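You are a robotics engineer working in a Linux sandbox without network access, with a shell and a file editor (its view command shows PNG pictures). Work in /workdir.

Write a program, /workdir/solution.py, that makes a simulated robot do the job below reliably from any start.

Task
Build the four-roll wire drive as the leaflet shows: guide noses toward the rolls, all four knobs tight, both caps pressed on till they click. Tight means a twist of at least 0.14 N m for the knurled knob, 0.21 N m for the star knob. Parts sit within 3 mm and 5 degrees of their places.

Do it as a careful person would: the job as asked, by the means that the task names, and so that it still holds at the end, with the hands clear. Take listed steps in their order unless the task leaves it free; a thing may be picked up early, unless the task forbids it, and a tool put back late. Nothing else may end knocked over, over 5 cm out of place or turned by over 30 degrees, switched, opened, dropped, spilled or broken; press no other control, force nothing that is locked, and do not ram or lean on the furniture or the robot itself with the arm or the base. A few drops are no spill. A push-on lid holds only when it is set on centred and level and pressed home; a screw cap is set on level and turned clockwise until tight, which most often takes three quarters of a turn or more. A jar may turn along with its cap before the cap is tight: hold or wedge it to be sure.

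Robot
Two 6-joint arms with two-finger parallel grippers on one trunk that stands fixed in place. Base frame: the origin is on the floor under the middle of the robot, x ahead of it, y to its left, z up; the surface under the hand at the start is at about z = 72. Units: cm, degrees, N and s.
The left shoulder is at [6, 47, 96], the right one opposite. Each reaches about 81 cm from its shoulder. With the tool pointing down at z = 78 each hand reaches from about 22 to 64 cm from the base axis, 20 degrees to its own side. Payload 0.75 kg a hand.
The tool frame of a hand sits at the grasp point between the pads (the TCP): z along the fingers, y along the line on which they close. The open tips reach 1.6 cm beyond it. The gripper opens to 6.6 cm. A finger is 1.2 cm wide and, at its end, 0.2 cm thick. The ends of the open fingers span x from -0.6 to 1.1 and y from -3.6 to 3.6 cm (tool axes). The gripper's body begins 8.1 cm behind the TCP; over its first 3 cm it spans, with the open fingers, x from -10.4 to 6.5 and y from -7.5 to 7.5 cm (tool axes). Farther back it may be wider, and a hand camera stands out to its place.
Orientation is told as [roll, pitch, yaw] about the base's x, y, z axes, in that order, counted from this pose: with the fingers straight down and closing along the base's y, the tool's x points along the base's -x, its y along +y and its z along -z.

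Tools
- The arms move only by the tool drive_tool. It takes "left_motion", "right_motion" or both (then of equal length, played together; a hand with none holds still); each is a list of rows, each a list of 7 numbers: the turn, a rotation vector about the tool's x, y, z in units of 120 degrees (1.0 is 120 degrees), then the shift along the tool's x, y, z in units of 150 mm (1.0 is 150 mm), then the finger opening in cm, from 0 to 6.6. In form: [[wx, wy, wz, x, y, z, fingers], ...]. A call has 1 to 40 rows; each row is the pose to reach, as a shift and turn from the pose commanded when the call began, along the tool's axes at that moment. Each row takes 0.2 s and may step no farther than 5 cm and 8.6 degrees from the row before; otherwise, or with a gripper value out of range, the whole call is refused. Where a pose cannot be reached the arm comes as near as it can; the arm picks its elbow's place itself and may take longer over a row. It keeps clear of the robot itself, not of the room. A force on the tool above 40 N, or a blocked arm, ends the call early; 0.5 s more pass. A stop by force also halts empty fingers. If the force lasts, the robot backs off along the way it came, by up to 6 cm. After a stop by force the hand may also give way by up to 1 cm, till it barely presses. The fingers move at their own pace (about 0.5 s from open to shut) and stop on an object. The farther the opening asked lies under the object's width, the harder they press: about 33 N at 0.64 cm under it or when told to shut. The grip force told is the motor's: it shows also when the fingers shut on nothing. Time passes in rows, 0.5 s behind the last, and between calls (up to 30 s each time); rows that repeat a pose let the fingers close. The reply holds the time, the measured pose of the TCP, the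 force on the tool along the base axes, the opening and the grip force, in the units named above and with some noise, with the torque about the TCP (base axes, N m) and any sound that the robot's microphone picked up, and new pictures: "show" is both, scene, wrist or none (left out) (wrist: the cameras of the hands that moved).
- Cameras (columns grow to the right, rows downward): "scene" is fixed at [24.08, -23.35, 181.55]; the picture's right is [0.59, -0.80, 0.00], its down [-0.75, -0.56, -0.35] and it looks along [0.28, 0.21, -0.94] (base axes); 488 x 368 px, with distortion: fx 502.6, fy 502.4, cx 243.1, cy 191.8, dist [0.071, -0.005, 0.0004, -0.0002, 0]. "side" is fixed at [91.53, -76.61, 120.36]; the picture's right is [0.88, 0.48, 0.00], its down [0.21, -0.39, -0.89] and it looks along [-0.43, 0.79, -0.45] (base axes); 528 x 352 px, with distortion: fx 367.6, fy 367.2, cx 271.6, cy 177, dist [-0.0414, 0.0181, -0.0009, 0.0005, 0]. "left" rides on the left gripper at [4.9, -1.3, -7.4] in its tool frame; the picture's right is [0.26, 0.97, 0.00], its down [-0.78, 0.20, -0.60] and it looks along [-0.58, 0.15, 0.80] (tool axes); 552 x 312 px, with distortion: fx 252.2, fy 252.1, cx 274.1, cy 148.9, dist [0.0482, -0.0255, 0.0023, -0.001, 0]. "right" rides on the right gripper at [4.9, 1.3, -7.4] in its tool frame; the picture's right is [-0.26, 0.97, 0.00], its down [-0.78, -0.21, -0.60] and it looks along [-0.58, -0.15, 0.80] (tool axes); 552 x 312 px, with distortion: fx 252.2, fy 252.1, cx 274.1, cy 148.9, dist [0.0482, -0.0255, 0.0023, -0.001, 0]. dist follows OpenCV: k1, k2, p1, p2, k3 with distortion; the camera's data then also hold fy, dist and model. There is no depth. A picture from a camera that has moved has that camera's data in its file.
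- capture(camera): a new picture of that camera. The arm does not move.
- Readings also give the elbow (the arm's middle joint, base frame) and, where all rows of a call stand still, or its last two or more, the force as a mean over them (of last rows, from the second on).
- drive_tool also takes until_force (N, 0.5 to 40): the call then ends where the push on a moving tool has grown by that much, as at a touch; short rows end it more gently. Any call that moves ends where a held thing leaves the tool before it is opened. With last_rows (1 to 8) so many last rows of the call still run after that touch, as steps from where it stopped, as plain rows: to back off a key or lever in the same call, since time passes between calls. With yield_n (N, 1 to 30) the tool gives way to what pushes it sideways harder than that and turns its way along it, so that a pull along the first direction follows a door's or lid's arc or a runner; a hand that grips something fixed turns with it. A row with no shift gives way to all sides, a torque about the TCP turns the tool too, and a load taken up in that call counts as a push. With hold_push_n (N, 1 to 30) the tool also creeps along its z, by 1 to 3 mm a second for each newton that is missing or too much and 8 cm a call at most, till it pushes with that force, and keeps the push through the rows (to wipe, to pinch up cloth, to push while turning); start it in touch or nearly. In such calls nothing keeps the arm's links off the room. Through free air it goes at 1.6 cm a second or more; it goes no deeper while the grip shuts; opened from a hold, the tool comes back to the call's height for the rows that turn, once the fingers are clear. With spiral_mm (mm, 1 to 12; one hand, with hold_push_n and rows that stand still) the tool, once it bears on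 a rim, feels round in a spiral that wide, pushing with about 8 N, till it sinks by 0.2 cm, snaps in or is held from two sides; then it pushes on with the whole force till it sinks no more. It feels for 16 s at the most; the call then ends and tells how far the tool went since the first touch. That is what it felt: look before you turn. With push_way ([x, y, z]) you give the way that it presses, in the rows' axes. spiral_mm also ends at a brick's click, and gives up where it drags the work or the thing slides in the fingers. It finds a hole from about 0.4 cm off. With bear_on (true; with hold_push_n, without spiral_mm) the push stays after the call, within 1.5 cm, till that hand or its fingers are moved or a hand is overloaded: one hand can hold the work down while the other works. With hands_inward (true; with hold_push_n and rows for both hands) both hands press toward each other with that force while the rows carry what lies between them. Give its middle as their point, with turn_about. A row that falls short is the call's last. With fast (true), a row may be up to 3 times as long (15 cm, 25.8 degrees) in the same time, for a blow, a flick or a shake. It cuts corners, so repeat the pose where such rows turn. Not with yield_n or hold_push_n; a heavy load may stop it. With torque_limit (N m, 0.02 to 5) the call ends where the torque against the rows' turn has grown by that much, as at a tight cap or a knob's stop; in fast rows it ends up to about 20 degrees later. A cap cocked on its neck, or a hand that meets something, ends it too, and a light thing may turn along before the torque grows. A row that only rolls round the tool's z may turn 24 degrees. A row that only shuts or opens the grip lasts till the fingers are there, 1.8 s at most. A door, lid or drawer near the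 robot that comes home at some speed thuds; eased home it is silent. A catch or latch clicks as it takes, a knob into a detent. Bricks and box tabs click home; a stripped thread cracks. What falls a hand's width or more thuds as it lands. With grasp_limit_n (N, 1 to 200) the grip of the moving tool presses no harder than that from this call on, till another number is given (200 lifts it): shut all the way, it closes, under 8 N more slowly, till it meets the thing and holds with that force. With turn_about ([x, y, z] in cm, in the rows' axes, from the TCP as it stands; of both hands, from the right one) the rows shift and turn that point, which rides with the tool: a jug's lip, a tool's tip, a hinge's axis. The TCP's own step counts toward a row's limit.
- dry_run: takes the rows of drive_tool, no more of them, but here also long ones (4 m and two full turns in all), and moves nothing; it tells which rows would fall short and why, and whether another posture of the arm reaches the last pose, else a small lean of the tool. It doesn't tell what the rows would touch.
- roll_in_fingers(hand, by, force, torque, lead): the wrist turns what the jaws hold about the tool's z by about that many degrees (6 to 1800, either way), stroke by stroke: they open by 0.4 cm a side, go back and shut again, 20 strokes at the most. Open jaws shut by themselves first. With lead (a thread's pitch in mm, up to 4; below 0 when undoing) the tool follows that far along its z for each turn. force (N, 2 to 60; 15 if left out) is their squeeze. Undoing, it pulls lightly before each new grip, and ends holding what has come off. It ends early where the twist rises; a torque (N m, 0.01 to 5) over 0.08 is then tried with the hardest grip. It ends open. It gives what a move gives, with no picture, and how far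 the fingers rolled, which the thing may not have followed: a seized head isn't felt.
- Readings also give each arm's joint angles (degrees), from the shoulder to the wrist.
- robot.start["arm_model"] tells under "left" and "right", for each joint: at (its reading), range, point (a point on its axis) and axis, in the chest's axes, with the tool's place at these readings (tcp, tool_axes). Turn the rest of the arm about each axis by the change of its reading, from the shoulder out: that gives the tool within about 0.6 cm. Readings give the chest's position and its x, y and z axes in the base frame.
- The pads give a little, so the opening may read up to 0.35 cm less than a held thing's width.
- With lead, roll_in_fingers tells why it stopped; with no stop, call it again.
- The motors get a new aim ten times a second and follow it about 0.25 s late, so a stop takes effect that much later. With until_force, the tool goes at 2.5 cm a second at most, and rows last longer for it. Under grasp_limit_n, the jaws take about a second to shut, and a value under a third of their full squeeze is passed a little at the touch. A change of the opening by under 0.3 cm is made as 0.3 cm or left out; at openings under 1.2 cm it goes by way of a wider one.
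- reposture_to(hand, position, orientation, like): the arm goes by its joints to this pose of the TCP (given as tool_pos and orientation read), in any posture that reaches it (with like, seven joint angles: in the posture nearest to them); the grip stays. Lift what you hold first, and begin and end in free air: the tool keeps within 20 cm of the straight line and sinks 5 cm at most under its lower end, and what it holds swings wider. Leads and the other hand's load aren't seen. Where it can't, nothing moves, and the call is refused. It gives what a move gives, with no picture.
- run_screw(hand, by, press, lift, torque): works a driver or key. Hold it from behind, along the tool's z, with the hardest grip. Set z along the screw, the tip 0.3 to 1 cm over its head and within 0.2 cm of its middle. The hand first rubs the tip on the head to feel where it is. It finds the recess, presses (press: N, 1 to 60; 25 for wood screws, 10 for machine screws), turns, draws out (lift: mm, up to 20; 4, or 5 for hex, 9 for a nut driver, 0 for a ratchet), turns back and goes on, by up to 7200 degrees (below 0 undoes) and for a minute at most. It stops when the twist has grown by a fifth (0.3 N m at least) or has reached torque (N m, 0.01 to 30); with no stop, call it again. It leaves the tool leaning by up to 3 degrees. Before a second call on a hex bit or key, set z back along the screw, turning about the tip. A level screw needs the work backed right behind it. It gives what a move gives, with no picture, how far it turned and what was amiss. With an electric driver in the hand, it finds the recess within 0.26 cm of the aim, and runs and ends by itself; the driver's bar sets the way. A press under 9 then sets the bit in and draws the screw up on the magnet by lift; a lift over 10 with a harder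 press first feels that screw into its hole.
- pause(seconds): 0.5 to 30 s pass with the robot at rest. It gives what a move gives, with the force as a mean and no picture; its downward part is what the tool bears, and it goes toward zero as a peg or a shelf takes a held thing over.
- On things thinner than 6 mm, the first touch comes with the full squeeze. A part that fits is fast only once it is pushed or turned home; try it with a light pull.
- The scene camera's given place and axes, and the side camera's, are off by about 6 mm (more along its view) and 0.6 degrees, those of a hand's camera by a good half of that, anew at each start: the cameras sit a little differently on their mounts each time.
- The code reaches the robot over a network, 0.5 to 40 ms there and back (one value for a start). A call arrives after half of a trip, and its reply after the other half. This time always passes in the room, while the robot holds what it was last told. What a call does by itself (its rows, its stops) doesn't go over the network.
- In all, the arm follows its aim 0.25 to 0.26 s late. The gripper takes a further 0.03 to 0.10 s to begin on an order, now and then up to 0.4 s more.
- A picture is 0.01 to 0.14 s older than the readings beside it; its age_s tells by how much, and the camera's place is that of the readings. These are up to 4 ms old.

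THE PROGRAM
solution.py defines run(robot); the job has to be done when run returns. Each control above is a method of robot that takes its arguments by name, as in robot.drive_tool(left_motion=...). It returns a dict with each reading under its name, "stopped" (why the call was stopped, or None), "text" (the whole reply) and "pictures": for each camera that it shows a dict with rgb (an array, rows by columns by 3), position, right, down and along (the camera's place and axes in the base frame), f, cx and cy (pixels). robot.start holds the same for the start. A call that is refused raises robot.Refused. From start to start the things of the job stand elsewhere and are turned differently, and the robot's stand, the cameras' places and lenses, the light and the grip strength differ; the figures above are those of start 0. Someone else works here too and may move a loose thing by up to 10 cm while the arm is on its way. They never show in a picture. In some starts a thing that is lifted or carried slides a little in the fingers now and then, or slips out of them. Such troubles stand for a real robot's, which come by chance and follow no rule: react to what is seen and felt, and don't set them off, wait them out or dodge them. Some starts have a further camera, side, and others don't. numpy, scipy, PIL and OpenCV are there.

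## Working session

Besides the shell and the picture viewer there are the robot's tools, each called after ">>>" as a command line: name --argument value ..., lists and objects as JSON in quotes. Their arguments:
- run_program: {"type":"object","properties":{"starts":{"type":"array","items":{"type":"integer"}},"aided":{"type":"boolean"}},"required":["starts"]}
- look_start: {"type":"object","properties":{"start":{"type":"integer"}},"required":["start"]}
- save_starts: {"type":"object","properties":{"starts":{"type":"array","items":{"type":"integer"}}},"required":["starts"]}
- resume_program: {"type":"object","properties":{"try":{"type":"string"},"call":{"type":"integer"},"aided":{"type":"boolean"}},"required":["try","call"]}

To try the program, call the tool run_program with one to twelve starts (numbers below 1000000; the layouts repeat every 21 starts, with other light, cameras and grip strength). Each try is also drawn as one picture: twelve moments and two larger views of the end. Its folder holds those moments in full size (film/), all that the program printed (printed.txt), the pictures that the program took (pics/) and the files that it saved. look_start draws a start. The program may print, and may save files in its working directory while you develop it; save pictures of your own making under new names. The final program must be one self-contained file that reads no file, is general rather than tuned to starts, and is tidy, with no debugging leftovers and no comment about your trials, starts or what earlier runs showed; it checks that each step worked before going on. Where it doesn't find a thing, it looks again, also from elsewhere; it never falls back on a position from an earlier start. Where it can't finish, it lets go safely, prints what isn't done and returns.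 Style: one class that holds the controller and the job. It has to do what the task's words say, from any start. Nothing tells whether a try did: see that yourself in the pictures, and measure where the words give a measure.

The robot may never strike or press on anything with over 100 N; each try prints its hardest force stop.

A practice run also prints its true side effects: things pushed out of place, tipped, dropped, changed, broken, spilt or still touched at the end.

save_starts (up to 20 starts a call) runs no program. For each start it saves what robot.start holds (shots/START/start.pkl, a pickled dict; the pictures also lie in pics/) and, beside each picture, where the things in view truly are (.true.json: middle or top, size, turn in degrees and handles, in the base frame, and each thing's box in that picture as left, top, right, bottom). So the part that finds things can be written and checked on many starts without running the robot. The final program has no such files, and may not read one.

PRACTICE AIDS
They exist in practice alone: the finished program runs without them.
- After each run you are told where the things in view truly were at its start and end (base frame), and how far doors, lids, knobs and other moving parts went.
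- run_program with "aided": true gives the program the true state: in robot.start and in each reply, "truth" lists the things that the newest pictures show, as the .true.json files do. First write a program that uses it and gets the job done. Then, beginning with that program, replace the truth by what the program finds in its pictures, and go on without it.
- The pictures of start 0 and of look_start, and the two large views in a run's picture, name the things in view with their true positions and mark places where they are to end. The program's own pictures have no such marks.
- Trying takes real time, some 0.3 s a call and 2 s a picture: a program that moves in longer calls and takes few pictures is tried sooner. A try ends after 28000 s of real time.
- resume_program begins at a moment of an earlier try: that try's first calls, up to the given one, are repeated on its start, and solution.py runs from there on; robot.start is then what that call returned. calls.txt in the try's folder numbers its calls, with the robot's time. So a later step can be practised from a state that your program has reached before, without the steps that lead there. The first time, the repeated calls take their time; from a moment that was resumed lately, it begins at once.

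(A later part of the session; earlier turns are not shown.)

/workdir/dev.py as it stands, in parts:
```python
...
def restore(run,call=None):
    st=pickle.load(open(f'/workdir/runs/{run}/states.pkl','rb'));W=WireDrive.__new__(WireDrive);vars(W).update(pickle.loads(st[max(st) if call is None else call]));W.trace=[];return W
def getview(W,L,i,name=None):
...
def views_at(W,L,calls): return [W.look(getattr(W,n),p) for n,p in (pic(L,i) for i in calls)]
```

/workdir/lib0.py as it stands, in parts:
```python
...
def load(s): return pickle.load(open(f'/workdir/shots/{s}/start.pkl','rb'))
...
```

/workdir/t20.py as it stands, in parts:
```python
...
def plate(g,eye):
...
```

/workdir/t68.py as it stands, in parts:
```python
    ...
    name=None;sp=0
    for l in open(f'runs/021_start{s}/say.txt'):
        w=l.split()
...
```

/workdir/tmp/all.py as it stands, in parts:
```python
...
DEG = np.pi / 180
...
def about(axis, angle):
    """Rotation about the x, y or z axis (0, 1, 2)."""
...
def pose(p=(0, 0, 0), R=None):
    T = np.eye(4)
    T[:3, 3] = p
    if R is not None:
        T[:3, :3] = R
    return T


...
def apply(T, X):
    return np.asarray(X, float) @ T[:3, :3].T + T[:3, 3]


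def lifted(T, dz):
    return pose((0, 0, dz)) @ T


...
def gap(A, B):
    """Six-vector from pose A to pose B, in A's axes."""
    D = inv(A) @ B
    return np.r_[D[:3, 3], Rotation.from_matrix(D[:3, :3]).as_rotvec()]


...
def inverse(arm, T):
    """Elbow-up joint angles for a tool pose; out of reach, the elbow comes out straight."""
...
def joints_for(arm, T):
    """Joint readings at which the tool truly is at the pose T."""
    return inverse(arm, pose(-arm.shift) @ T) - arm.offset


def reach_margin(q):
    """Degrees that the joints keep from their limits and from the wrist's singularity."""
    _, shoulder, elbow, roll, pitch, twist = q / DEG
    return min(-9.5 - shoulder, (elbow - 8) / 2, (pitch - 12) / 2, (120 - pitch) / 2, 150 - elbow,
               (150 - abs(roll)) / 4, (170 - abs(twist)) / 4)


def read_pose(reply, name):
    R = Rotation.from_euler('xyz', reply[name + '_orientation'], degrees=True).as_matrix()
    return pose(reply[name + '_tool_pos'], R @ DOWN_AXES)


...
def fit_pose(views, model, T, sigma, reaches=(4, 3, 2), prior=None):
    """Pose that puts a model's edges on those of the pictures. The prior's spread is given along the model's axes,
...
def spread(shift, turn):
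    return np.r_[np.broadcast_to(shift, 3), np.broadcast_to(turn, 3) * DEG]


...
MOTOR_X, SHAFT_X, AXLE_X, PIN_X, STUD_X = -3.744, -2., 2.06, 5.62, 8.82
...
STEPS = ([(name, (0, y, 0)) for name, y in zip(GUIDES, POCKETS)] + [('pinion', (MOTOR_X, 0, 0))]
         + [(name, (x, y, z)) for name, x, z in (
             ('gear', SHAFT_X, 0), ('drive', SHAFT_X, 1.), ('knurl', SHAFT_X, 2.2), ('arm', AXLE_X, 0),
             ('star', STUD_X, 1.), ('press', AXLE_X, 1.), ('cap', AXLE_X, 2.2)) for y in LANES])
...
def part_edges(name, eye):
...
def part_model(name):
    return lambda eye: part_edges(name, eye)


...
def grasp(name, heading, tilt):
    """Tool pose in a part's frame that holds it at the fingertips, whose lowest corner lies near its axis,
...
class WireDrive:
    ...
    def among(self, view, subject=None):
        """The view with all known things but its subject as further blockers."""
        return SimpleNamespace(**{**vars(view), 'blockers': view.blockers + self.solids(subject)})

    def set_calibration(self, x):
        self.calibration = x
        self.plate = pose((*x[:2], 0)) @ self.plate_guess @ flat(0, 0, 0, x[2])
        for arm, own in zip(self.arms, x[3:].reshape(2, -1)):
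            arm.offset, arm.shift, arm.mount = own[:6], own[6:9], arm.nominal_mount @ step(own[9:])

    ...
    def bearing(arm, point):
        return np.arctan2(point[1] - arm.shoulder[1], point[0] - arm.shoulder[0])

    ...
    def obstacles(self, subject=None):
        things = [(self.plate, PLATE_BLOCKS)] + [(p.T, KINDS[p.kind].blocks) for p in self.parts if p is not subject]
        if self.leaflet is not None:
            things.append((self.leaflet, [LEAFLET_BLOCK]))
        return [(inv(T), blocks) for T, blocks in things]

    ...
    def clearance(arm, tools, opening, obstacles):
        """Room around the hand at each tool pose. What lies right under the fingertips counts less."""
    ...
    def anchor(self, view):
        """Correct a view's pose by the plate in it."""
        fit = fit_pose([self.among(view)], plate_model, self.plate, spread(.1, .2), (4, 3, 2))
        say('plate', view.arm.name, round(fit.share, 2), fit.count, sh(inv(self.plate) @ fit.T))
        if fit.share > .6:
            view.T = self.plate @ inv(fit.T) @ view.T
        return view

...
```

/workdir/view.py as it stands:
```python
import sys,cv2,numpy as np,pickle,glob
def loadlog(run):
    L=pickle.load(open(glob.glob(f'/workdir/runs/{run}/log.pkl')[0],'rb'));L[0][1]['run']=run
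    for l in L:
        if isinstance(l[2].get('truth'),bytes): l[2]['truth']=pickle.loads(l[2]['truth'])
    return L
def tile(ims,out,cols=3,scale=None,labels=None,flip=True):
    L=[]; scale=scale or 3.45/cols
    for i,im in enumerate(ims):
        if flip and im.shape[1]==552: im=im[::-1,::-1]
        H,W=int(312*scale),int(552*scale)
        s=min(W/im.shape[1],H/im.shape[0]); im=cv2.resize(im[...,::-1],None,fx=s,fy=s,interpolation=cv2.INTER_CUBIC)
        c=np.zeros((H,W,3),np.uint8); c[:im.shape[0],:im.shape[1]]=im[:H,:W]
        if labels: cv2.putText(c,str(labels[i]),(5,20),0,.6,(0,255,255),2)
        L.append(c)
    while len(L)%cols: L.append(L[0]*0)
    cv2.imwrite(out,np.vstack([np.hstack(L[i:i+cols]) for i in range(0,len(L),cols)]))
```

```bash
cd /workdir && cat > t72.py <<'E'
from dev import *
import collections,io,contextlib
globals()['say']=lambda *a:None
D=collections.defaultdict(list)
def unsigned(name):
    def model(eye):
        E,s=part_edges(name,eye);return E*np.repeat([1,0],(6,3)),s
    return model
def score(W,part,views):
    out=[]
    vs=[W.among(v,part) for v in views]
    for model in (part_model(part.kind),unsigned(part.kind)):
        fit=fit_pose(vs,model,part.T,spread((.1,.1,.1),(.5,.5,3)),(3,2))
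        shares=[fit_pose([v],model,fit.T,spread(1e-3,1e-3),(2,)) for v in vs]
        out+=[fit.share,sum(f.share*f.count for f in shares)/max(1,sum(f.count for f in shares))]
    return out+[np.abs(gap(part.T,fit.T)[:3]).max()]
for s in (0,2,3,4,7,8,11,12):
    run=f'021_start{s}';L=loadlog(run);st=pickle.load(open(f'runs/{run}/states.pkl','rb'))
    for i,e in enumerate(L[:-1]):
        if e[0]=='capture' and e[3]['note'].startswith('release') and L[i-1][0]=='capture':
            name=e[3]['note'].split()[1];W=restore(run,min(k for k in st if k>=i));W.reply={}
            W.set_calibration(e[3]['cal']);W.parts=[SimpleNamespace(kind=k,T=T) for k,T in e[3]['parts']]
            for a in W.arms: a.q=inverse(a,read_pose(L[i-2][2],a.name));a.width=L[i-2][2][a.name+'_width'];a.part=None
            views=[W.anchor(v) for v in views_at(W,L,(i-1,i))]
            tool=views[1].tool[:3,3];part=min((p for p in W.parts if p.kind==name),key=lambda p:np.linalg.norm(p.T[:2,3]-tool[:2]))
            D[name,1].append(score(W,part,views))
            nxt={'gear':('drive',1),'drive':('press',1.2),'arm':('press',1),'press':('gear',1.2),'pinion':('pinion',1.)}.get(name)
            if name in ('gear','drive','press','pinion'):
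                T=part.T;part.T=lifted(T,-1.1 if name in('drive','press') else 1.1);D[name,0].append(score(W,part,views));part.T=T
for k in sorted(D):
    a=np.array(D[k]);print(k,len(a),'min',a.min(0),'med',np.median(a,0),'max',a.max(0))
E
python t72.py
```

```text
plate right 0.85 153 [ 0.00  0.01  0.04 -0.15  0.22 -0.15]
plate left 0.87 135 [-0.00  0.01  0.02  0.17 -0.09  0.03]
plate left 0.89 163 [-0.05 -0.00  0.01 -0.16 -0.01 -0.06]
plate right 0.86 108 [-0.05 -0.03 -0.00  0.17 -0.15 -0.11]
plate left 0.88 147 [-0.05 -0.00 -0.02 -0.08 -0.02  0.01]
plate right 0.84 105 [-0.10 -0.04 -0.01  0.25 -0.04 -0.15]
plate left 0.88 141 [-0.02  0.08 -0.03  0.16 -0.12  0.00]
plate right 0.93 123 [ 0.00 -0.01 -0.00 -0.01  0.10 -0.09]
plate right 0.87 132 [ 0.03  0.03  0.05 -0.10  0.05 -0.20]
plate left 0.88 97 [-0.00  0.02  0.06  0.21 -0.13  0.14]
plate left 0.91 126 [-0.06  0.04  0.02 -0.12  0.02 -0.03]
plate right 0.87 107 [-0.08 -0.06  0.00  0.24  0.05  0.01]
plate left 0.92 126 [-0.09  0.01  0.00 -0.03  0.04 -0.04]
plate right 0.84 109 [-0.04 -0.02 -0.02  0.23 -0.05 -0.03]
plate right 0.8 140 [ 0.11  0.03 -0.01  0.05 -0.08 -0.24]
plate left 0.96 111 [-0.03  0.02  0.08  0.25 -0.10  0.07]
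plate right 0.87 109 [ 0.07  0.02  0.01  0.22 -0.08 -0.07]
plate left 0.91 108 [-0.11 -0.03  0.05 -0.02 -0.01 -0.08]
plate left 0.9 76 [-0.03  0.02 -0.01  0.10 -0.03 -0.00]
plate right 0.91 33 [-0.02 -0.04  0.01  0.20  0.10 -0.17]
plate left 0.95 57 [-0.02  0.05  0.04  0.10 -0.08 -0.02]
plate right 0.93 28 [-0.08 -0.04 -0.02 -0.09  0.07 -0.08]
plate left 0.98 43 [ 0.01 -0.05 -0.02  0.02 -0.06  0.01]
plate right 0.89 16 [ 0.02 -0.03 -0.03 -0.02  0.15 -0.05]
plate left 0.94 30 [ 0.05 -0.04  0.02  0.15 -0.03 -0.03]
plate right 0.92 35 [ 0.00  0.01  0.02 -0.10  0.16  0.02]
plate right 0.85 150 [ 0.04 -0.01 -0.00 -0.13  0.00 -0.04]
plate left 0.86 143 [-0.03  0.01  0.04  0.04 -0.03  0.03]
plate left 0.82 166 [-0.01  0.00  0.01 -0.17  0.04  0.08]
plate right 0.83 84 [ 0.06  0.12  0.03 -0.17 -0.20 -0.04]
plate left 0.83 154 [-0.06  0.03 -0.03 -0.16  0.07  0.10]
plate right 0.88 102 [ 0.04  0.10 -0.01 -0.10  0.03 -0.14]
plate left 0.88 143 [-0.03  0.05  0.06  0.04 -0.04 -0.09]
plate right 0.91 124 [ 0.01 -0.01  0.04  0.05 -0.10 -0.12]
plate right 0.88 151 [ 0.05  0.02 -0.04 -0.06 -0.01  0.00]
plate left 0.87 123 [-0.07 -0.02  0.02  0.10 -0.03 -0.07]
plate left 0.87 133 [-0.05  0.03  0.02 -0.07  0.04  0.14]
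plate right 0.85 104 [ 0.06  0.08  0.02 -0.10  0.06  0.04]
plate left 0.8 131 [-0.03  0.04  0.03 -0.08  0.03  0.09]
plate right 0.8 105 [ 0.07  0.11 -0.01 -0.11 -0.07 -0.05]
plate left 0.86 147 [ 0.00  0.02 -0.03 -0.14  0.05  0.01]
plate right 0.84 104 [ 0.07  0.12  0.01 -0.12 -0.05  0.07]
plate left 0.91 128 [-0.06 -0.01  0.05 -0.14  0.00 -0.13]
plate right 0.95 59 [ 0.06  0.04  0.06 -0.20 -0.08  0.01]
plate left 0.83 135 [ 0.01  0.01 -0.02 -0.12  0.05  0.08]
plate right 0.79 87 [ 0.02  0.07 -0.05  0.33 -0.39 -0.02]
plate left 0.77 79 [-0.05  0.07  0.04 -0.14 -0.04  0.17]
plate right 0.82 31 [ 0.08  0.06  0.04 -0.22 -0.06  0.02]
plate left 0.89 74 [-0.04  0.06  0.02 -0.15 -0.03  0.12]
plate right 0.92 47 [ 0.05  0.08 -0.02 -0.18 -0.02 -0.09]
plate left 0.84 41 [ 0.02  0.02  0.02 -0.06 -0.13 -0.02]
plate right 0.83 21 [ 0.05 -0.01  0.04  0.03  0.03  0.03]
plate left 0.85 31 [-0.04 -0.01  0.02 -0.01 -0.08 -0.00]
plate right 0.97 28 [-0.00  0.06  0.07  0.01 -0.00 -0.06]
plate right 0.77 192 [-0.03  0.10  0.08  0.14  0.07 -0.02]
plate left 0.96 79 [ 0.03 -0.01  0.00  0.07 -0.01 -0.08]
plate right 0.88 177 [ 0.20  0.01  0.06  0.19  0.05 -0.41]
plate left 0.9 95 [-0.01 -0.04 -0.01  0.02  0.01 -0.05]
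plate left 0.92 140 [-0.01  0.01 -0.01 -0.04 -0.09  0.09]
plate right 0.85 141 [-0.04  0.10  0.06  0.14 -0.25  0.25]
plate right 0.85 154 [-0.01  0.11  0.09  0.17 -0.32  0.26]
plate left 0.91 127 [ 0.00 -0.02  0.03 -0.02 -0.12 -0.02]
plate right 0.89 146 [ 0.21  0.01  0.05  0.01  0.08 -0.47]
plate left 0.95 108 [ 0.04 -0.01  0.02  0.02  0.04 -0.09]
plate right 0.67 100 [ 0.18 -0.02  0.10 -0.08 -0.11 -0.02]
plate left 0.94 65 [ 0.01 -0.04  0.06  0.11  0.00  0.01]
plate right 0.85 118 [-0.06  0.08  0.04  0.17 -0.23  0.28]
plate left 0.96 132 [ 0.02 -0.07 -0.01  0.05 -0.04  0.01]
plate right 0.65 105 [ 0.11  0.01  0.13 -0.20 -0.03 -0.02]
plate left 0.98 59 [-0.04 -0.02  0.02  0.09  0.02  0.01]
plate right 0.89 74 [-0.01  0.12  0.07  0.16 -0.14  0.14]
plate left 0.93 42 [ 0.03 -0.03 -0.01  0.05  0.07  0.02]
plate left 0.95 62 [ 0.02  0.03  0.01 -0.02 -0.16  0.04]
plate right 0.88 39 [-0.04  0.12  0.03  0.10 -0.14  0.12]
plate right 0.88 31 [-0.03  0.14  0.07  0.01 -0.13  0.10]
plate left 0.85 24 [-0.01 -0.06  0.00 -0.08 -0.08 -0.04]
plate right 0.95 42 [-0.05  0.09  0.00  0.02 -0.33  0.24]
plate left 0.88 15 [-0.04  0.00  0.03 -0.08  0.01  0.03]
plate right 0.91 195 [ 0.04 -0.06  0.04 -0.04  0.12  0.01]
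plate left 0.94 30 [ 0.02 -0.02  0.05 -0.03 -0.05  0.01]
plate left 0.87 160 [ 0.04  0.07 -0.02 -0.10 -0.01  0.03]
plate right 0.82 81 [-0.01 -0.02  0.02 -0.10 -0.08 -0.00]
plate left 0.91 139 [ 0.01  0.06 -0.05 -0.01 -0.02  0.07]
plate right 0.85 104 [-0.02 -0.06  0.03 -0.04  0.09 -0.09]
plate left 0.92 129 [ 0.04  0.06  0.02  0.05 -0.19  0.02]
plate right 0.94 121 [ 0.01  0.02 -0.02  0.03 -0.09 -0.02]
plate right 0.91 149 [ 0.09 -0.03 -0.07 -0.05 -0.07  0.01]
plate left 0.92 115 [ 0.04  0.03  0.08  0.10 -0.15  0.02]
plate left 0.89 120 [-0.01  0.10 -0.00 -0.01 -0.01  0.08]
plate right 0.81 99 [ 0.01 -0.05 -0.00 -0.01  0.04 -0.04]
plate left 0.89 121 [-0.00  0.09 -0.02 -0.05 -0.04  0.03]
plate right 0.83 109 [ 0.04 -0.01  0.10  0.06  0.07 -0.05]
plate left 0.87 141 [ 0.04  0.07 -0.04 -0.05  0.02  0.08]
plate right 0.89 98 [-0.02 -0.06 -0.03 -0.10  0.12  0.05]
plate right 0.84 140 [ 0.02 -0.04  0.00 -0.00  0.05 -0.01]
plate left 0.95 102 [ 0.04  0.02  0.03  0.06 -0.11  0.03]
plate right 0.91 104 [ 0.05  0.00  0.04  0.04 -0.03  0.03]
plate left 0.82 106 [-0.04  0.03  0.04  0.03 -0.02 -0.02]
plate left 0.94 75 [ 0.00  0.03 -0.00 -0.05 -0.12 -0.02]
plate right 0.91 31 [-0.02  0.01 -0.01  0.06  0.03 -0.05]
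plate left 0.92 58 [ 0.04 -0.03  0.03 -0.07 -0.17 -0.04]
plate right 0.94 33 [-0.04  0.04  0.04 -0.07 -0.00 -0.05]
plate left 0.9 39 [ 0.06  0.09  0.09  0.05 -0.26 -0.05]
plate right 0.92 22 [ 0.04 -0.01 -0.02  0.06 -0.03 -0.02]
plate left 0.97 28 [ 0.05 -0.03  0.01  0.01 -0.06  0.05]
plate right 0.89 36 [0.01 0.03 0.02 0.04 0.06 0.01]
plate right 0.93 146 [ 0.09 -0.03 -0.10  0.09  0.01  0.18]
plate left 0.88 129 [-0.02  0.03  0.05 -0.16  0.14  0.03]
plate left 0.92 164 [ 0.06  0.04 -0.04 -0.01  0.07  0.22]
plate right 0.78 75 [-0.03  0.02 -0.04 -0.21  0.33  0.03]
plate left 0.9 134 [ 0.03  0.07 -0.03 -0.10  0.00  0.11]
plate right 0.84 102 [ 0.08  0.03 -0.03 -0.28  0.31 -0.16]
plate right 0.85 132 [ 0.04  0.09 -0.06 -0.23  0.40  0.28]
plate left 0.88 90 [ 0.04  0.07  0.03 -0.08  0.04  0.13]
plate right 0.89 155 [ 0.11 -0.01 -0.07  0.14 -0.04  0.18]
plate left 0.89 108 [-0.06  0.04  0.07 -0.08 -0.03  0.12]
plate left 0.87 125 [ 0.03  0.08  0.04 -0.07  0.12  0.24]
plate right 0.82 92 [ 0.08 -0.01  0.00 -0.29  0.29 -0.10]
plate left 0.92 133 [ 0.02  0.03 -0.02 -0.05  0.10  0.18]
plate right 0.83 107 [ 0.05  0.01  0.02 -0.21  0.39  0.01]
plate left 0.86 128 [ 0.03  0.06  0.03 -0.04  0.08  0.25]
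plate right 0.83 93 [ 0.04  0.01 -0.03 -0.39  0.29  0.01]
plate right 0.83 112 [-0.00  0.01 -0.02 -0.18  0.48  0.31]
plate left 0.89 115 [-0.02  0.03  0.04  0.05  0.04  0.08]
plate right 0.87 103 [ 0.06  0.05 -0.07 -0.03  0.12  0.09]
plate left 0.88 58 [-0.01 -0.03  0.04 -0.05  0.01  0.16]
plate right 0.79 66 [-0.02  0.09  0.01 -0.08  0.50  0.10]
plate left 0.92 36 [ 0.01  0.03  0.03 -0.03  0.08 -0.01]
plate left 0.81 55 [-0.02  0.05  0.07 -0.15  0.14  0.08]
plate right 0.86 20 [-0.06  0.07  0.02  0.18  0.10 -0.06]
plate left 0.91 55 [-0.01  0.05  0.09 -0.13  0.09 -0.02]
plate right 0.87 29 [-0.04  0.09  0.07 -0.05  0.19  0.06]
plate left 0.86 40 [-0.01  0.01  0.04 -0.22  0.00  0.04]
plate right 0.95 17 [ 0.03  0.07 -0.07  0.15  0.08  0.12]
plate left 0.93 25 [ 0.03 -0.19 -0.08 -0.28 -0.26 -0.04]
plate right 0.89 17 [ 0.08  0.12  0.02 -0.00 -0.02  0.10]
plate right 0.92 164 [-0.05 -0.06 -0.11  0.15  0.10  0.09]
plate left 0.91 133 [-0.01  0.00  0.03 -0.10 -0.09 -0.05]
plate left 0.84 165 [ 0.02  0.01  0.01  0.02 -0.05  0.18]
plate right 0.9 95 [-0.11  0.05 -0.02 -0.18 -0.03  0.02]
plate left 0.9 156 [0.04 0.04 0.03 0.09 0.06 0.11]
plate right 0.88 108 [-0.01  0.04 -0.05 -0.18  0.06 -0.06]
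plate left 0.93 146 [-0.01 -0.04  0.04 -0.07  0.05 -0.07]
plate right 0.91 126 [ 0.03 -0.03 -0.05  0.20 -0.10  0.08]
plate left 0.84 125 [ 0.06  0.05 -0.01  0.05  0.00  0.08]
plate right 0.88 65 [-0.08  0.03  0.00 -0.17  0.07  0.13]
plate left 0.87 129 [ 0.07  0.02 -0.01  0.06 -0.03  0.17]
plate right 0.78 66 [-0.08 -0.01 -0.00 -0.10  0.13  0.16]
plate left 0.86 110 [ 0.05  0.01 -0.01  0.07  0.04  0.10]
plate right 0.85 59 [-0.10  0.01 -0.01 -0.12  0.17  0.08]
plate left 0.83 137 [ 0.07  0.05 -0.00  0.05  0.02  0.10]
plate right 0.85 108 [-0.05  0.04 -0.04 -0.19  0.08 -0.04]
plate left 0.86 137 [ 0.06  0.03 -0.01  0.06  0.07  0.04]
plate right 0.88 112 [-0.04  0.04 -0.06 -0.18  0.07  0.01]
plate left 0.83 142 [0.05 0.04 0.02 0.11 0.05 0.11]
plate right 0.9 99 [-0.07  0.04 -0.03 -0.22  0.09  0.04]
plate right 0.81 140 [-0.00  0.03 -0.01 -0.11  0.09 -0.04]
plate left 0.87 117 [-0.01 -0.01  0.01 -0.07  0.05 -0.00]
plate right 0.87 115 [ 0.01  0.01 -0.01 -0.19 -0.01  0.01]
plate left 0.9 113 [-0.01  0.03  0.02  0.07  0.06  0.16]
plate left 0.92 91 [-0.04 -0.05  0.00 -0.09  0.00 -0.06]
plate right 0.91 31 [-0.06  0.08 -0.01 -0.01  0.17 -0.01]
plate left 0.95 74 [ 0.03  0.04  0.02  0.10 -0.00  0.09]
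plate right 0.92 47 [-0.07  0.08 -0.01 -0.17  0.05  0.01]
plate left 0.89 45 [-0.02 -0.07 -0.01 -0.17 -0.03  0.03]
plate right 0.96 23 [-0.02  0.03 -0.02  0.07  0.03  0.01]
plate left 0.91 33 [ 0.03 -0.03  0.01 -0.03 -0.05  0.01]
plate right 0.94 31 [ 0.07  0.05 -0.00  0.04 -0.04 -0.05]
plate right 0.84 143 [-0.02 -0.02 -0.09  0.26  0.01  0.08]
plate left 0.84 126 [-0.02  0.02  0.02 -0.20 -0.23 -0.01]
plate left 0.83 169 [ 0.05  0.04  0.02  0.01 -0.04  0.41]
plate right 0.82 76 [-0.16  0.05 -0.01 -0.10  0.21  0.12]
plate left 0.88 151 [ 0.02  0.04  0.04 -0.07 -0.03  0.37]
plate right 0.86 104 [-0.03  0.02 -0.02 -0.13  0.20 -0.07]
plate right 0.86 148 [-0.03 -0.02  0.05 -0.13  0.10  0.14]
plate left 0.86 103 [ 0.01  0.03  0.03 -0.08  0.02  0.31]
plate right 0.91 127 [ 0.02  0.04  0.00  0.22  0.05 -0.05]
plate left 0.85 97 [-0.01  0.03  0.04 -0.23 -0.22  0.21]
plate left 0.8 126 [ 0.06  0.07  0.06 -0.07 -0.00  0.41]
plate right 0.85 94 [-0.06  0.01 -0.04 -0.12  0.11  0.04]
plate left 0.86 125 [ 0.06  0.06  0.06 -0.13 -0.05  0.41]
plate right 0.84 101 [-0.04  0.06 -0.06 -0.09  0.13  0.08]
plate left 0.83 125 [ 0.03  0.07  0.07 -0.02 -0.05  0.39]
plate right 0.82 103 [-0.03  0.03 -0.06 -0.10  0.13  0.10]
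plate right 0.89 114 [ 0.03  0.04 -0.01  0.15  0.07  0.01]
plate left 0.83 99 [-0.03  0.01  0.05 -0.21 -0.10 -0.01]
plate right 0.86 112 [-0.02  0.02  0.02 -0.18 -0.21  0.11]
plate left 0.85 105 [-0.02  0.05  0.02  0.03 -0.04  0.58]
plate left 0.75 75 [ 0.10  0.08  0.02 -0.04  0.03  0.43]
plate right 0.97 28 [-0.10  0.12 -0.04  0.06  0.12  0.04]
plate left 0.67 53 [ 0.03 -0.01  0.05 -0.17 -0.12 -0.04]
plate right 0.88 22 [ 0.01  0.10  0.06  0.04  0.08 -0.01]
plate left 0.76 53 [ 0.02 -0.01  0.06 -0.17 -0.09 -0.00]
plate right 0.91 32 [-0.02  0.08  0.05 -0.04  0.08  0.01]
plate left 0.83 39 [ 0.00 -0.03 -0.02 -0.26 -0.13 -0.03]
plate right 0.9 19 [ 0.05  0.05 -0.02  0.23  0.02  0.01]
plate left 0.89 26 [ 0.03 -0.01  0.01 -0.15 -0.09 -0.00]
plate right 0.96 24 [ 0.08  0.06  0.01  0.12 -0.06  0.06]
plate right 0.88 159 [ 0.04  0.04  0.01  0.05 -0.02 -0.02]
plate left 0.92 129 [-0.01 -0.01 -0.01 -0.23 -0.19 -0.01]
plate left 0.89 166 [-0.01 -0.02  0.02 -0.01  0.01  0.16]
plate right 0.86 100 [ 0.01  0.06 -0.03 -0.11 -0.01  0.11]
plate left 0.89 151 [-0.02  0.01  0.04 -0.00  0.05  0.17]
plate right 0.88 117 [-0.01  0.06 -0.03 -0.06 -0.14 -0.12]
plate left 0.9 148 [-0.04  0.03  0.02 -0.11 -0.16 -0.01]
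plate right 0.99 138 [ 0.03 -0.01 -0.01  0.05 -0.12  0.02]
plate right 0.89 159 [ 0.05  0.03 -0.01 -0.10 -0.02 -0.05]
plate left 0.92 113 [-0.03  0.02  0.00 -0.03 -0.13  0.06]
plate left 0.89 138 [0.00 0.00 0.04 0.03 0.00 0.13]
plate right 0.88 111 [ 0.03  0.04 -0.01 -0.09  0.05 -0.04]
plate right 0.92 119 [ 0.02  0.06 -0.00 -0.07  0.08  0.22]
plate left 0.9 120 [-0.04  0.04  0.03  0.02 -0.07  0.10]
plate right 0.87 125 [-0.01  0.06 -0.05 -0.09 -0.16  0.09]
plate left 0.94 110 [-0.02  0.04  0.04  0.10  0.00  0.16]
plate left 0.97 90 [-0.05 -0.03 -0.00 -0.04 -0.11 -0.00]
plate right 0.88 30 [ 0.01  0.03 -0.01 -0.03  0.02  0.00]
plate left 0.97 74 [ 0.00  0.04  0.05  0.02 -0.08  0.14]
plate right 0.9 50 [-0.01  0.01 -0.00 -0.06  0.07 -0.08]
plate left 0.98 47 [ 0.01  0.02 -0.03 -0.16 -0.13 -0.06]
plate right 0.85 24 [ 0.06 -0.03 -0.02  0.03 -0.09  0.04]
plate left 0.97 29 [ 0.01 -0.04 -0.04 -0.04 -0.06 -0.00]
plate right 0.97 28 [-0.03 -0.03  0.01 -0.11  0.06  0.07]
('arm', 1) 18 min [0.34 0.31 0.33 0.31 0.01] med [0.81 0.85 0.89 0.91 0.04] max [0.87 0.90 0.95 0.96 0.13]
('drive', 0) 16 min [0.21 0.00 0.29 0.37 0.02] med [0.28 0.31 0.40 0.46 0.04] max [0.39 0.47 0.48 0.61 0.06]
('drive', 1) 16 min [0.45 0.58 0.49 0.66 0.01] med [0.59 0.73 0.73 0.82 0.03] max [0.76 0.84 0.82 0.89 0.07]
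('gear', 0) 29 min [0.14 0.34 0.18 0.37 0.01] med [0.38 0.44 0.44 0.53 0.07] max [0.48 0.62 0.62 0.69 0.12]
('gear', 1) 29 min [0.31 0.63 0.72 0.81 0.01] med [0.44 0.68 0.89 0.92 0.03] max [0.96 0.97 0.96 0.97 0.06]
('inlet', 1) 8 min [0.71 0.74 0.71 0.75 0.02] med [0.84 0.85 0.84 0.85 0.05] max [0.87 0.90 0.87 0.90 0.07]
('middle', 1) 8 min [0.59 0.73 0.59 0.73 0.02] med [0.72 0.79 0.72 0.79 0.05] max [0.88 0.89 0.88 0.89 0.08]
('outlet', 1) 8 min [0.70 0.71 0.75 0.75 0.02] med [0.81 0.83 0.81 0.83 0.04] max [0.85 0.89 0.85 0.89 0.08]
('pinion', 0) 8 min [0.14 0.30 0.25 0.39 0.04] med [0.19 0.37 0.36 0.46 0.07] max [0.40 0.59 0.67 0.71 0.13]
('pinion', 1) 8 min [0.75 0.90 0.75 0.90 0.01] med [0.92 0.94 0.92 0.94 0.02] max [0.96 0.97 0.96 0.97 0.05]
('press', 0) 16 min [0.26 0.44 0.26 0.44 0.02] med [0.41 0.52 0.41 0.52 0.05] max [0.55 0.62 0.55 0.60 0.07]
('press', 1) 16 min [0.55 0.76 0.72 0.82 0.01] med [0.79 0.83 0.81 0.85 0.03] max [0.86 0.89 0.88 0.91 0.07]
```

```bash
cd /workdir && cat > t73.py <<'E'
from dev import *
for run in ['021_start6','022_start6','022_start17','021_start11','022_start20','022_start16','021_start0']:
    W=restore(run);W.parts=[SimpleNamespace(kind=k,T=W.plate@pose(s)) for k,s in STEPS[:12]];print(run,W.plate[:2,3])
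    axis=pose(apply(W.plate,(STUD_X,3.6,1.1)));ob=W.obstacles()
    for a in W.arms:
      for back in (0,.4):
        out=[]
        for tilt in range(42,58,3):
            hs=np.arange(-40,41,4);b=W.bearing(a,axis[:3,3])
            tools=[axis@pose(-back*about(2,b+h*DEG)[:,0])@grasp('star',b+h*DEG,tilt*DEG)[0] for h in hs]
            reach=np.array([reach_margin(joints_for(a,T)) for T in tools]);room=W.clearance(a,tools,4.2,ob)
            ok=(reach>.5)&(room>-.05)
            out.append('t%d reach %.1f room %.2f n%d'%(tilt,reach.max(),room[reach.argmax()],ok.sum()))
        print('  ',a.name[0],back,' | '.join(out))
E
python t73.py; grep -E "plan star|seat merit|strokes|thread" runs/021_start6/say.txt | tail -5
```

```text
021_start6 [55.35 -4.16]
   l 0 t42 reach -9.4 room 1.39 n0 | t45 reach -10.0 room 0.08 n0 | t48 reach -2.8 room 0.56 n0 | t51 reach 0.3 room 0.04 n0 | t54 reach 2.2 room -0.49 n0 | t57 reach 2.7 room -0.49 n1
   l 0.4 t42 reach -9.4 room 1.34 n0 | t45 reach -4.9 room 1.08 n0 | t48 reach -0.5 room 0.56 n0 | t51 reach 2.0 room 0.04 n5 | t54 reach 3.6 room -0.36 n1 | t57 reach 3.1 room -0.37 n2
   r 0 t42 reach -9.1 room 1.40 n0 | t45 reach -1.5 room 1.00 n0 | t48 reach 1.7 room 0.56 n5 | t51 reach 3.7 room 0.05 n4 | t54 reach 4.3 room -0.49 n0 | t57 reach 4.0 room -0.55 n0
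   r 0.4 t42 reach -4.1 room 1.35 n0 | t45 reach 0.8 room 1.05 n3 | t48 reach 3.3 room 0.63 n7 | t51 reach 5.1 room 0.10 n6 | t54 reach 4.9 room -0.50 n1 | t57 reach 4.6 room -0.39 n1
022_start6 [55.36 -4.16]
   l 0 t42 reach -9.3 room 1.39 n0 | t45 reach -10.0 room 0.08 n0 | t48 reach -2.8 room 0.56 n0 | t51 reach 0.3 room 0.04 n0 | t54 reach 2.2 room -0.49 n0 | t57 reach 2.6 room -0.49 n1
   l 0.4 t42 reach -9.3 room 1.34 n0 | t45 reach -5.0 room 1.08 n0 | t48 reach -0.5 room 0.56 n0 | t51 reach 2.0 room 0.04 n5 | t54 reach 3.5 room -0.36 n1 | t57 reach 3.1 room -0.37 n2
   r 0 t42 reach -9.2 room 1.40 n0 | t45 reach -1.5 room 1.01 n0 | t48 reach 1.6 room 0.56 n5 | t51 reach 3.7 room 0.05 n4 | t54 reach 4.4 room -0.49 n0 | t57 reach 4.1 room -0.55 n0
   r 0.4 t42 reach -4.1 room 1.35 n0 | t45 reach 0.7 room 1.05 n1 | t48 reach 3.3 room 0.63 n7 | t51 reach 5.0 room 0.10 n6 | t54 reach 4.8 room -0.50 n1 | t57 reach 4.5 room -0.39 n1
022_start17 [54.07 -3.57]
   l 0 t42 reach -3.3 room 1.39 n0 | t45 reach 0.9 room 1.08 n3 | t48 reach 3.3 room 0.56 n7 | t51 reach 4.4 room 0.04 n9 | t54 reach 3.8 room -0.49 n3 | t57 reach 4.2 room -0.87 n4
   l 0.4 t42 reach -0.5 room 1.33 n0 | t45 reach 2.7 room 1.09 n7 | t48 reach 4.7 room 0.57 n8 | t51 reach 4.8 room 0.60 n9 | t54 reach 4.8 room 1.09 n4 | t57 reach 4.1 room 0.98 n4
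   r 0 t42 reach -2.3 room 1.38 n0 | t45 reach 1.4 room 0.93 n5 | t48 reach 3.7 room 0.55 n8 | t51 reach 4.7 room -0.36 n5 | t54 reach 4.3 room -0.44 n1 | t57 reach 4.7 room -0.52 n0
   r 0.4 t42 reach 0.1 room 1.34 n0 | t45 reach 3.1 room 0.98 n7 | t48 reach 5.0 room 0.61 n9 | t51 reach 5.1 room -0.05 n6 | t54 reach 5.1 room -0.21 n2 | t57 reach 4.7 room -0.62 n1
021_start11 [54.45 -4.34]
   l 0 t42 reach -9.5 room 1.39 n0 | t45 reach -3.3 room 1.08 n0 | t48 reach 0.4 room 0.56 n0 | t51 reach 2.6 room 0.04 n7 | t54 reach 3.4 room -0.45 n2 | t57 reach 3.4 room -0.90 n3
   l 0.4 t42 reach -7.5 room 1.34 n0 | t45 reach -0.7 room 1.09 n0 | t48 reach 2.1 room 0.57 n5 | t51 reach 4.0 room 0.05 n8 | t54 reach 3.8 room 0.46 n3 | t57 reach 3.6 room 1.05 n3
   r 0 t42 reach -3.5 room 1.39 n0 | t45 reach 0.8 room 0.94 n3 | t48 reach 3.2 room 0.56 n7 | t51 reach 4.7 room 0.04 n4 | t54 reach 4.7 room -0.33 n1 | t57 reach 4.4 room -0.52 n0
   r 0.4 t42 reach -0.7 room 1.34 n0 | t45 reach 2.6 room 0.99 n7 | t48 reach 4.6 room 0.61 n8 | t51 reach 5.4 room 0.05 n6 | t54 reach 4.8 room -0.27 n2 | t57 reach 5.3 room -0.62 n1
022_start20 [54.43 -4.70]
   l 0 t42 reach -9.5 room 1.39 n0 | t45 reach -7.8 room 1.08 n0 | t48 reach -1.7 room 0.56 n0 | t51 reach 1.1 room 0.04 n3 | t54 reach 2.7 room -0.49 n1 | t57 reach 2.7 room -0.74 n2
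   l 0.4 t42 reach -9.5 room 1.34 n0 | t45 reach -3.3 room 1.09 n0 | t48 reach 0.4 room 0.57 n0 | t51 reach 2.6 room 0.05 n7 | t54 reach 3.5 room -0.49 n2 | t57 reach 3.5 room 0.47 n3
   r 0 t42 reach 0.3 room 1.40 n0 | t45 reach 3.2 room 0.96 n7 | t48 reach 5.1 room 0.56 n9 | t51 reach 5.3 room -0.16 n5 | t54 reach 5.3 room -0.61 n1 | t57 reach 4.6 room -0.78 n0
   r 0.4 t42 reach 2.3 room 1.34 n6 | t45 reach 4.7 room 1.00 n9 | t48 reach 5.8 room 0.57 n9 | t51 reach 5.5 room 0.06 n7 | t54 reach 5.6 room -0.41 n3 | t57 reach 5.6 room 0.07 n2
022_start16 [54.60 -4.38]
   l 0 t42 reach -9.2 room 1.39 n0 | t45 reach -2.1 room 1.08 n0 | t48 reach 1.2 room 0.56 n3 | t51 reach 3.3 room 0.04 n7 | t54 reach 3.8 room -0.45 n2 | t57 reach 3.5 room 0.14 n3
   l 0.4 t42 reach -5.0 room 1.34 n0 | t45 reach 0.2 room 1.09 n0 | t48 reach 2.9 room 0.57 n7 | t51 reach 4.7 room 0.05 n8 | t54 reach 4.5 room -0.49 n3 | t57 reach 4.2 room -0.62 n3
   r 0 t42 reach -0.5 room 1.40 n0 | t45 reach 2.7 room 0.96 n7 | t48 reach 4.7 room 0.56 n8 | t51 reach 5.2 room -0.36 n5 | t54 reach 4.9 room -0.49 n1 | t57 reach 5.1 room -0.52 n0
   r 0.4 t42 reach 1.6 room 1.34 n5 | t45 reach 4.3 room 1.00 n9 | t48 reach 6.0 room 0.61 n9 | t51 reach 6.0 room 0.05 n7 | t54 reach 6.0 room -0.40 n2 | t57 reach 5.3 room -0.62 n2
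021_start0 [54.05 -4.74]
   l 0 t42 reach -4.1 room 1.39 n0 | t45 reach 0.4 room 1.08 n0 | t48 reach 2.9 room 0.56 n7 | t51 reach 4.0 room 0.04 n8 | t54 reach 3.7 room -0.49 n3 | t57 reach 4.1 room -0.89 n4
   l 0.4 t42 reach -1.1 room 1.33 n0 | t45 reach 2.2 room 1.09 n5 | t48 reach 4.3 room 0.57 n9 | t51 reach 4.5 room 0.63 n10 | t54 reach 4.5 room 1.13 n4 | t57 reach 3.9 room -0.62 n4
   r 0 t42 reach 1.1 room 1.40 n3 | t45 reach 3.9 room 0.96 n9 | t48 reach 5.7 room 0.56 n9 | t51 reach 5.9 room 0.04 n5 | t54 reach 5.9 room -0.49 n1 | t57 reach 5.2 room -0.62 n0
   r 0.4 t42 reach 3.0 room 1.34 n7 | t45 reach 5.3 room 1.01 n11 | t48 reach 6.4 room 0.56 n10 | t51 reach 6.0 room -0.31 n7 | t54 reach 6.0 room -0.23 n3 | t57 reach 6.2 room -0.62 n2
[569 1662s] seat merit -1.33
[572 1673s] seat merit 0.98
[582 1696s] plan star right  -0.15 -0.15
[586 1705s] seat merit -0.05
[596 1730s] thread -16 4 rise -0.00
```

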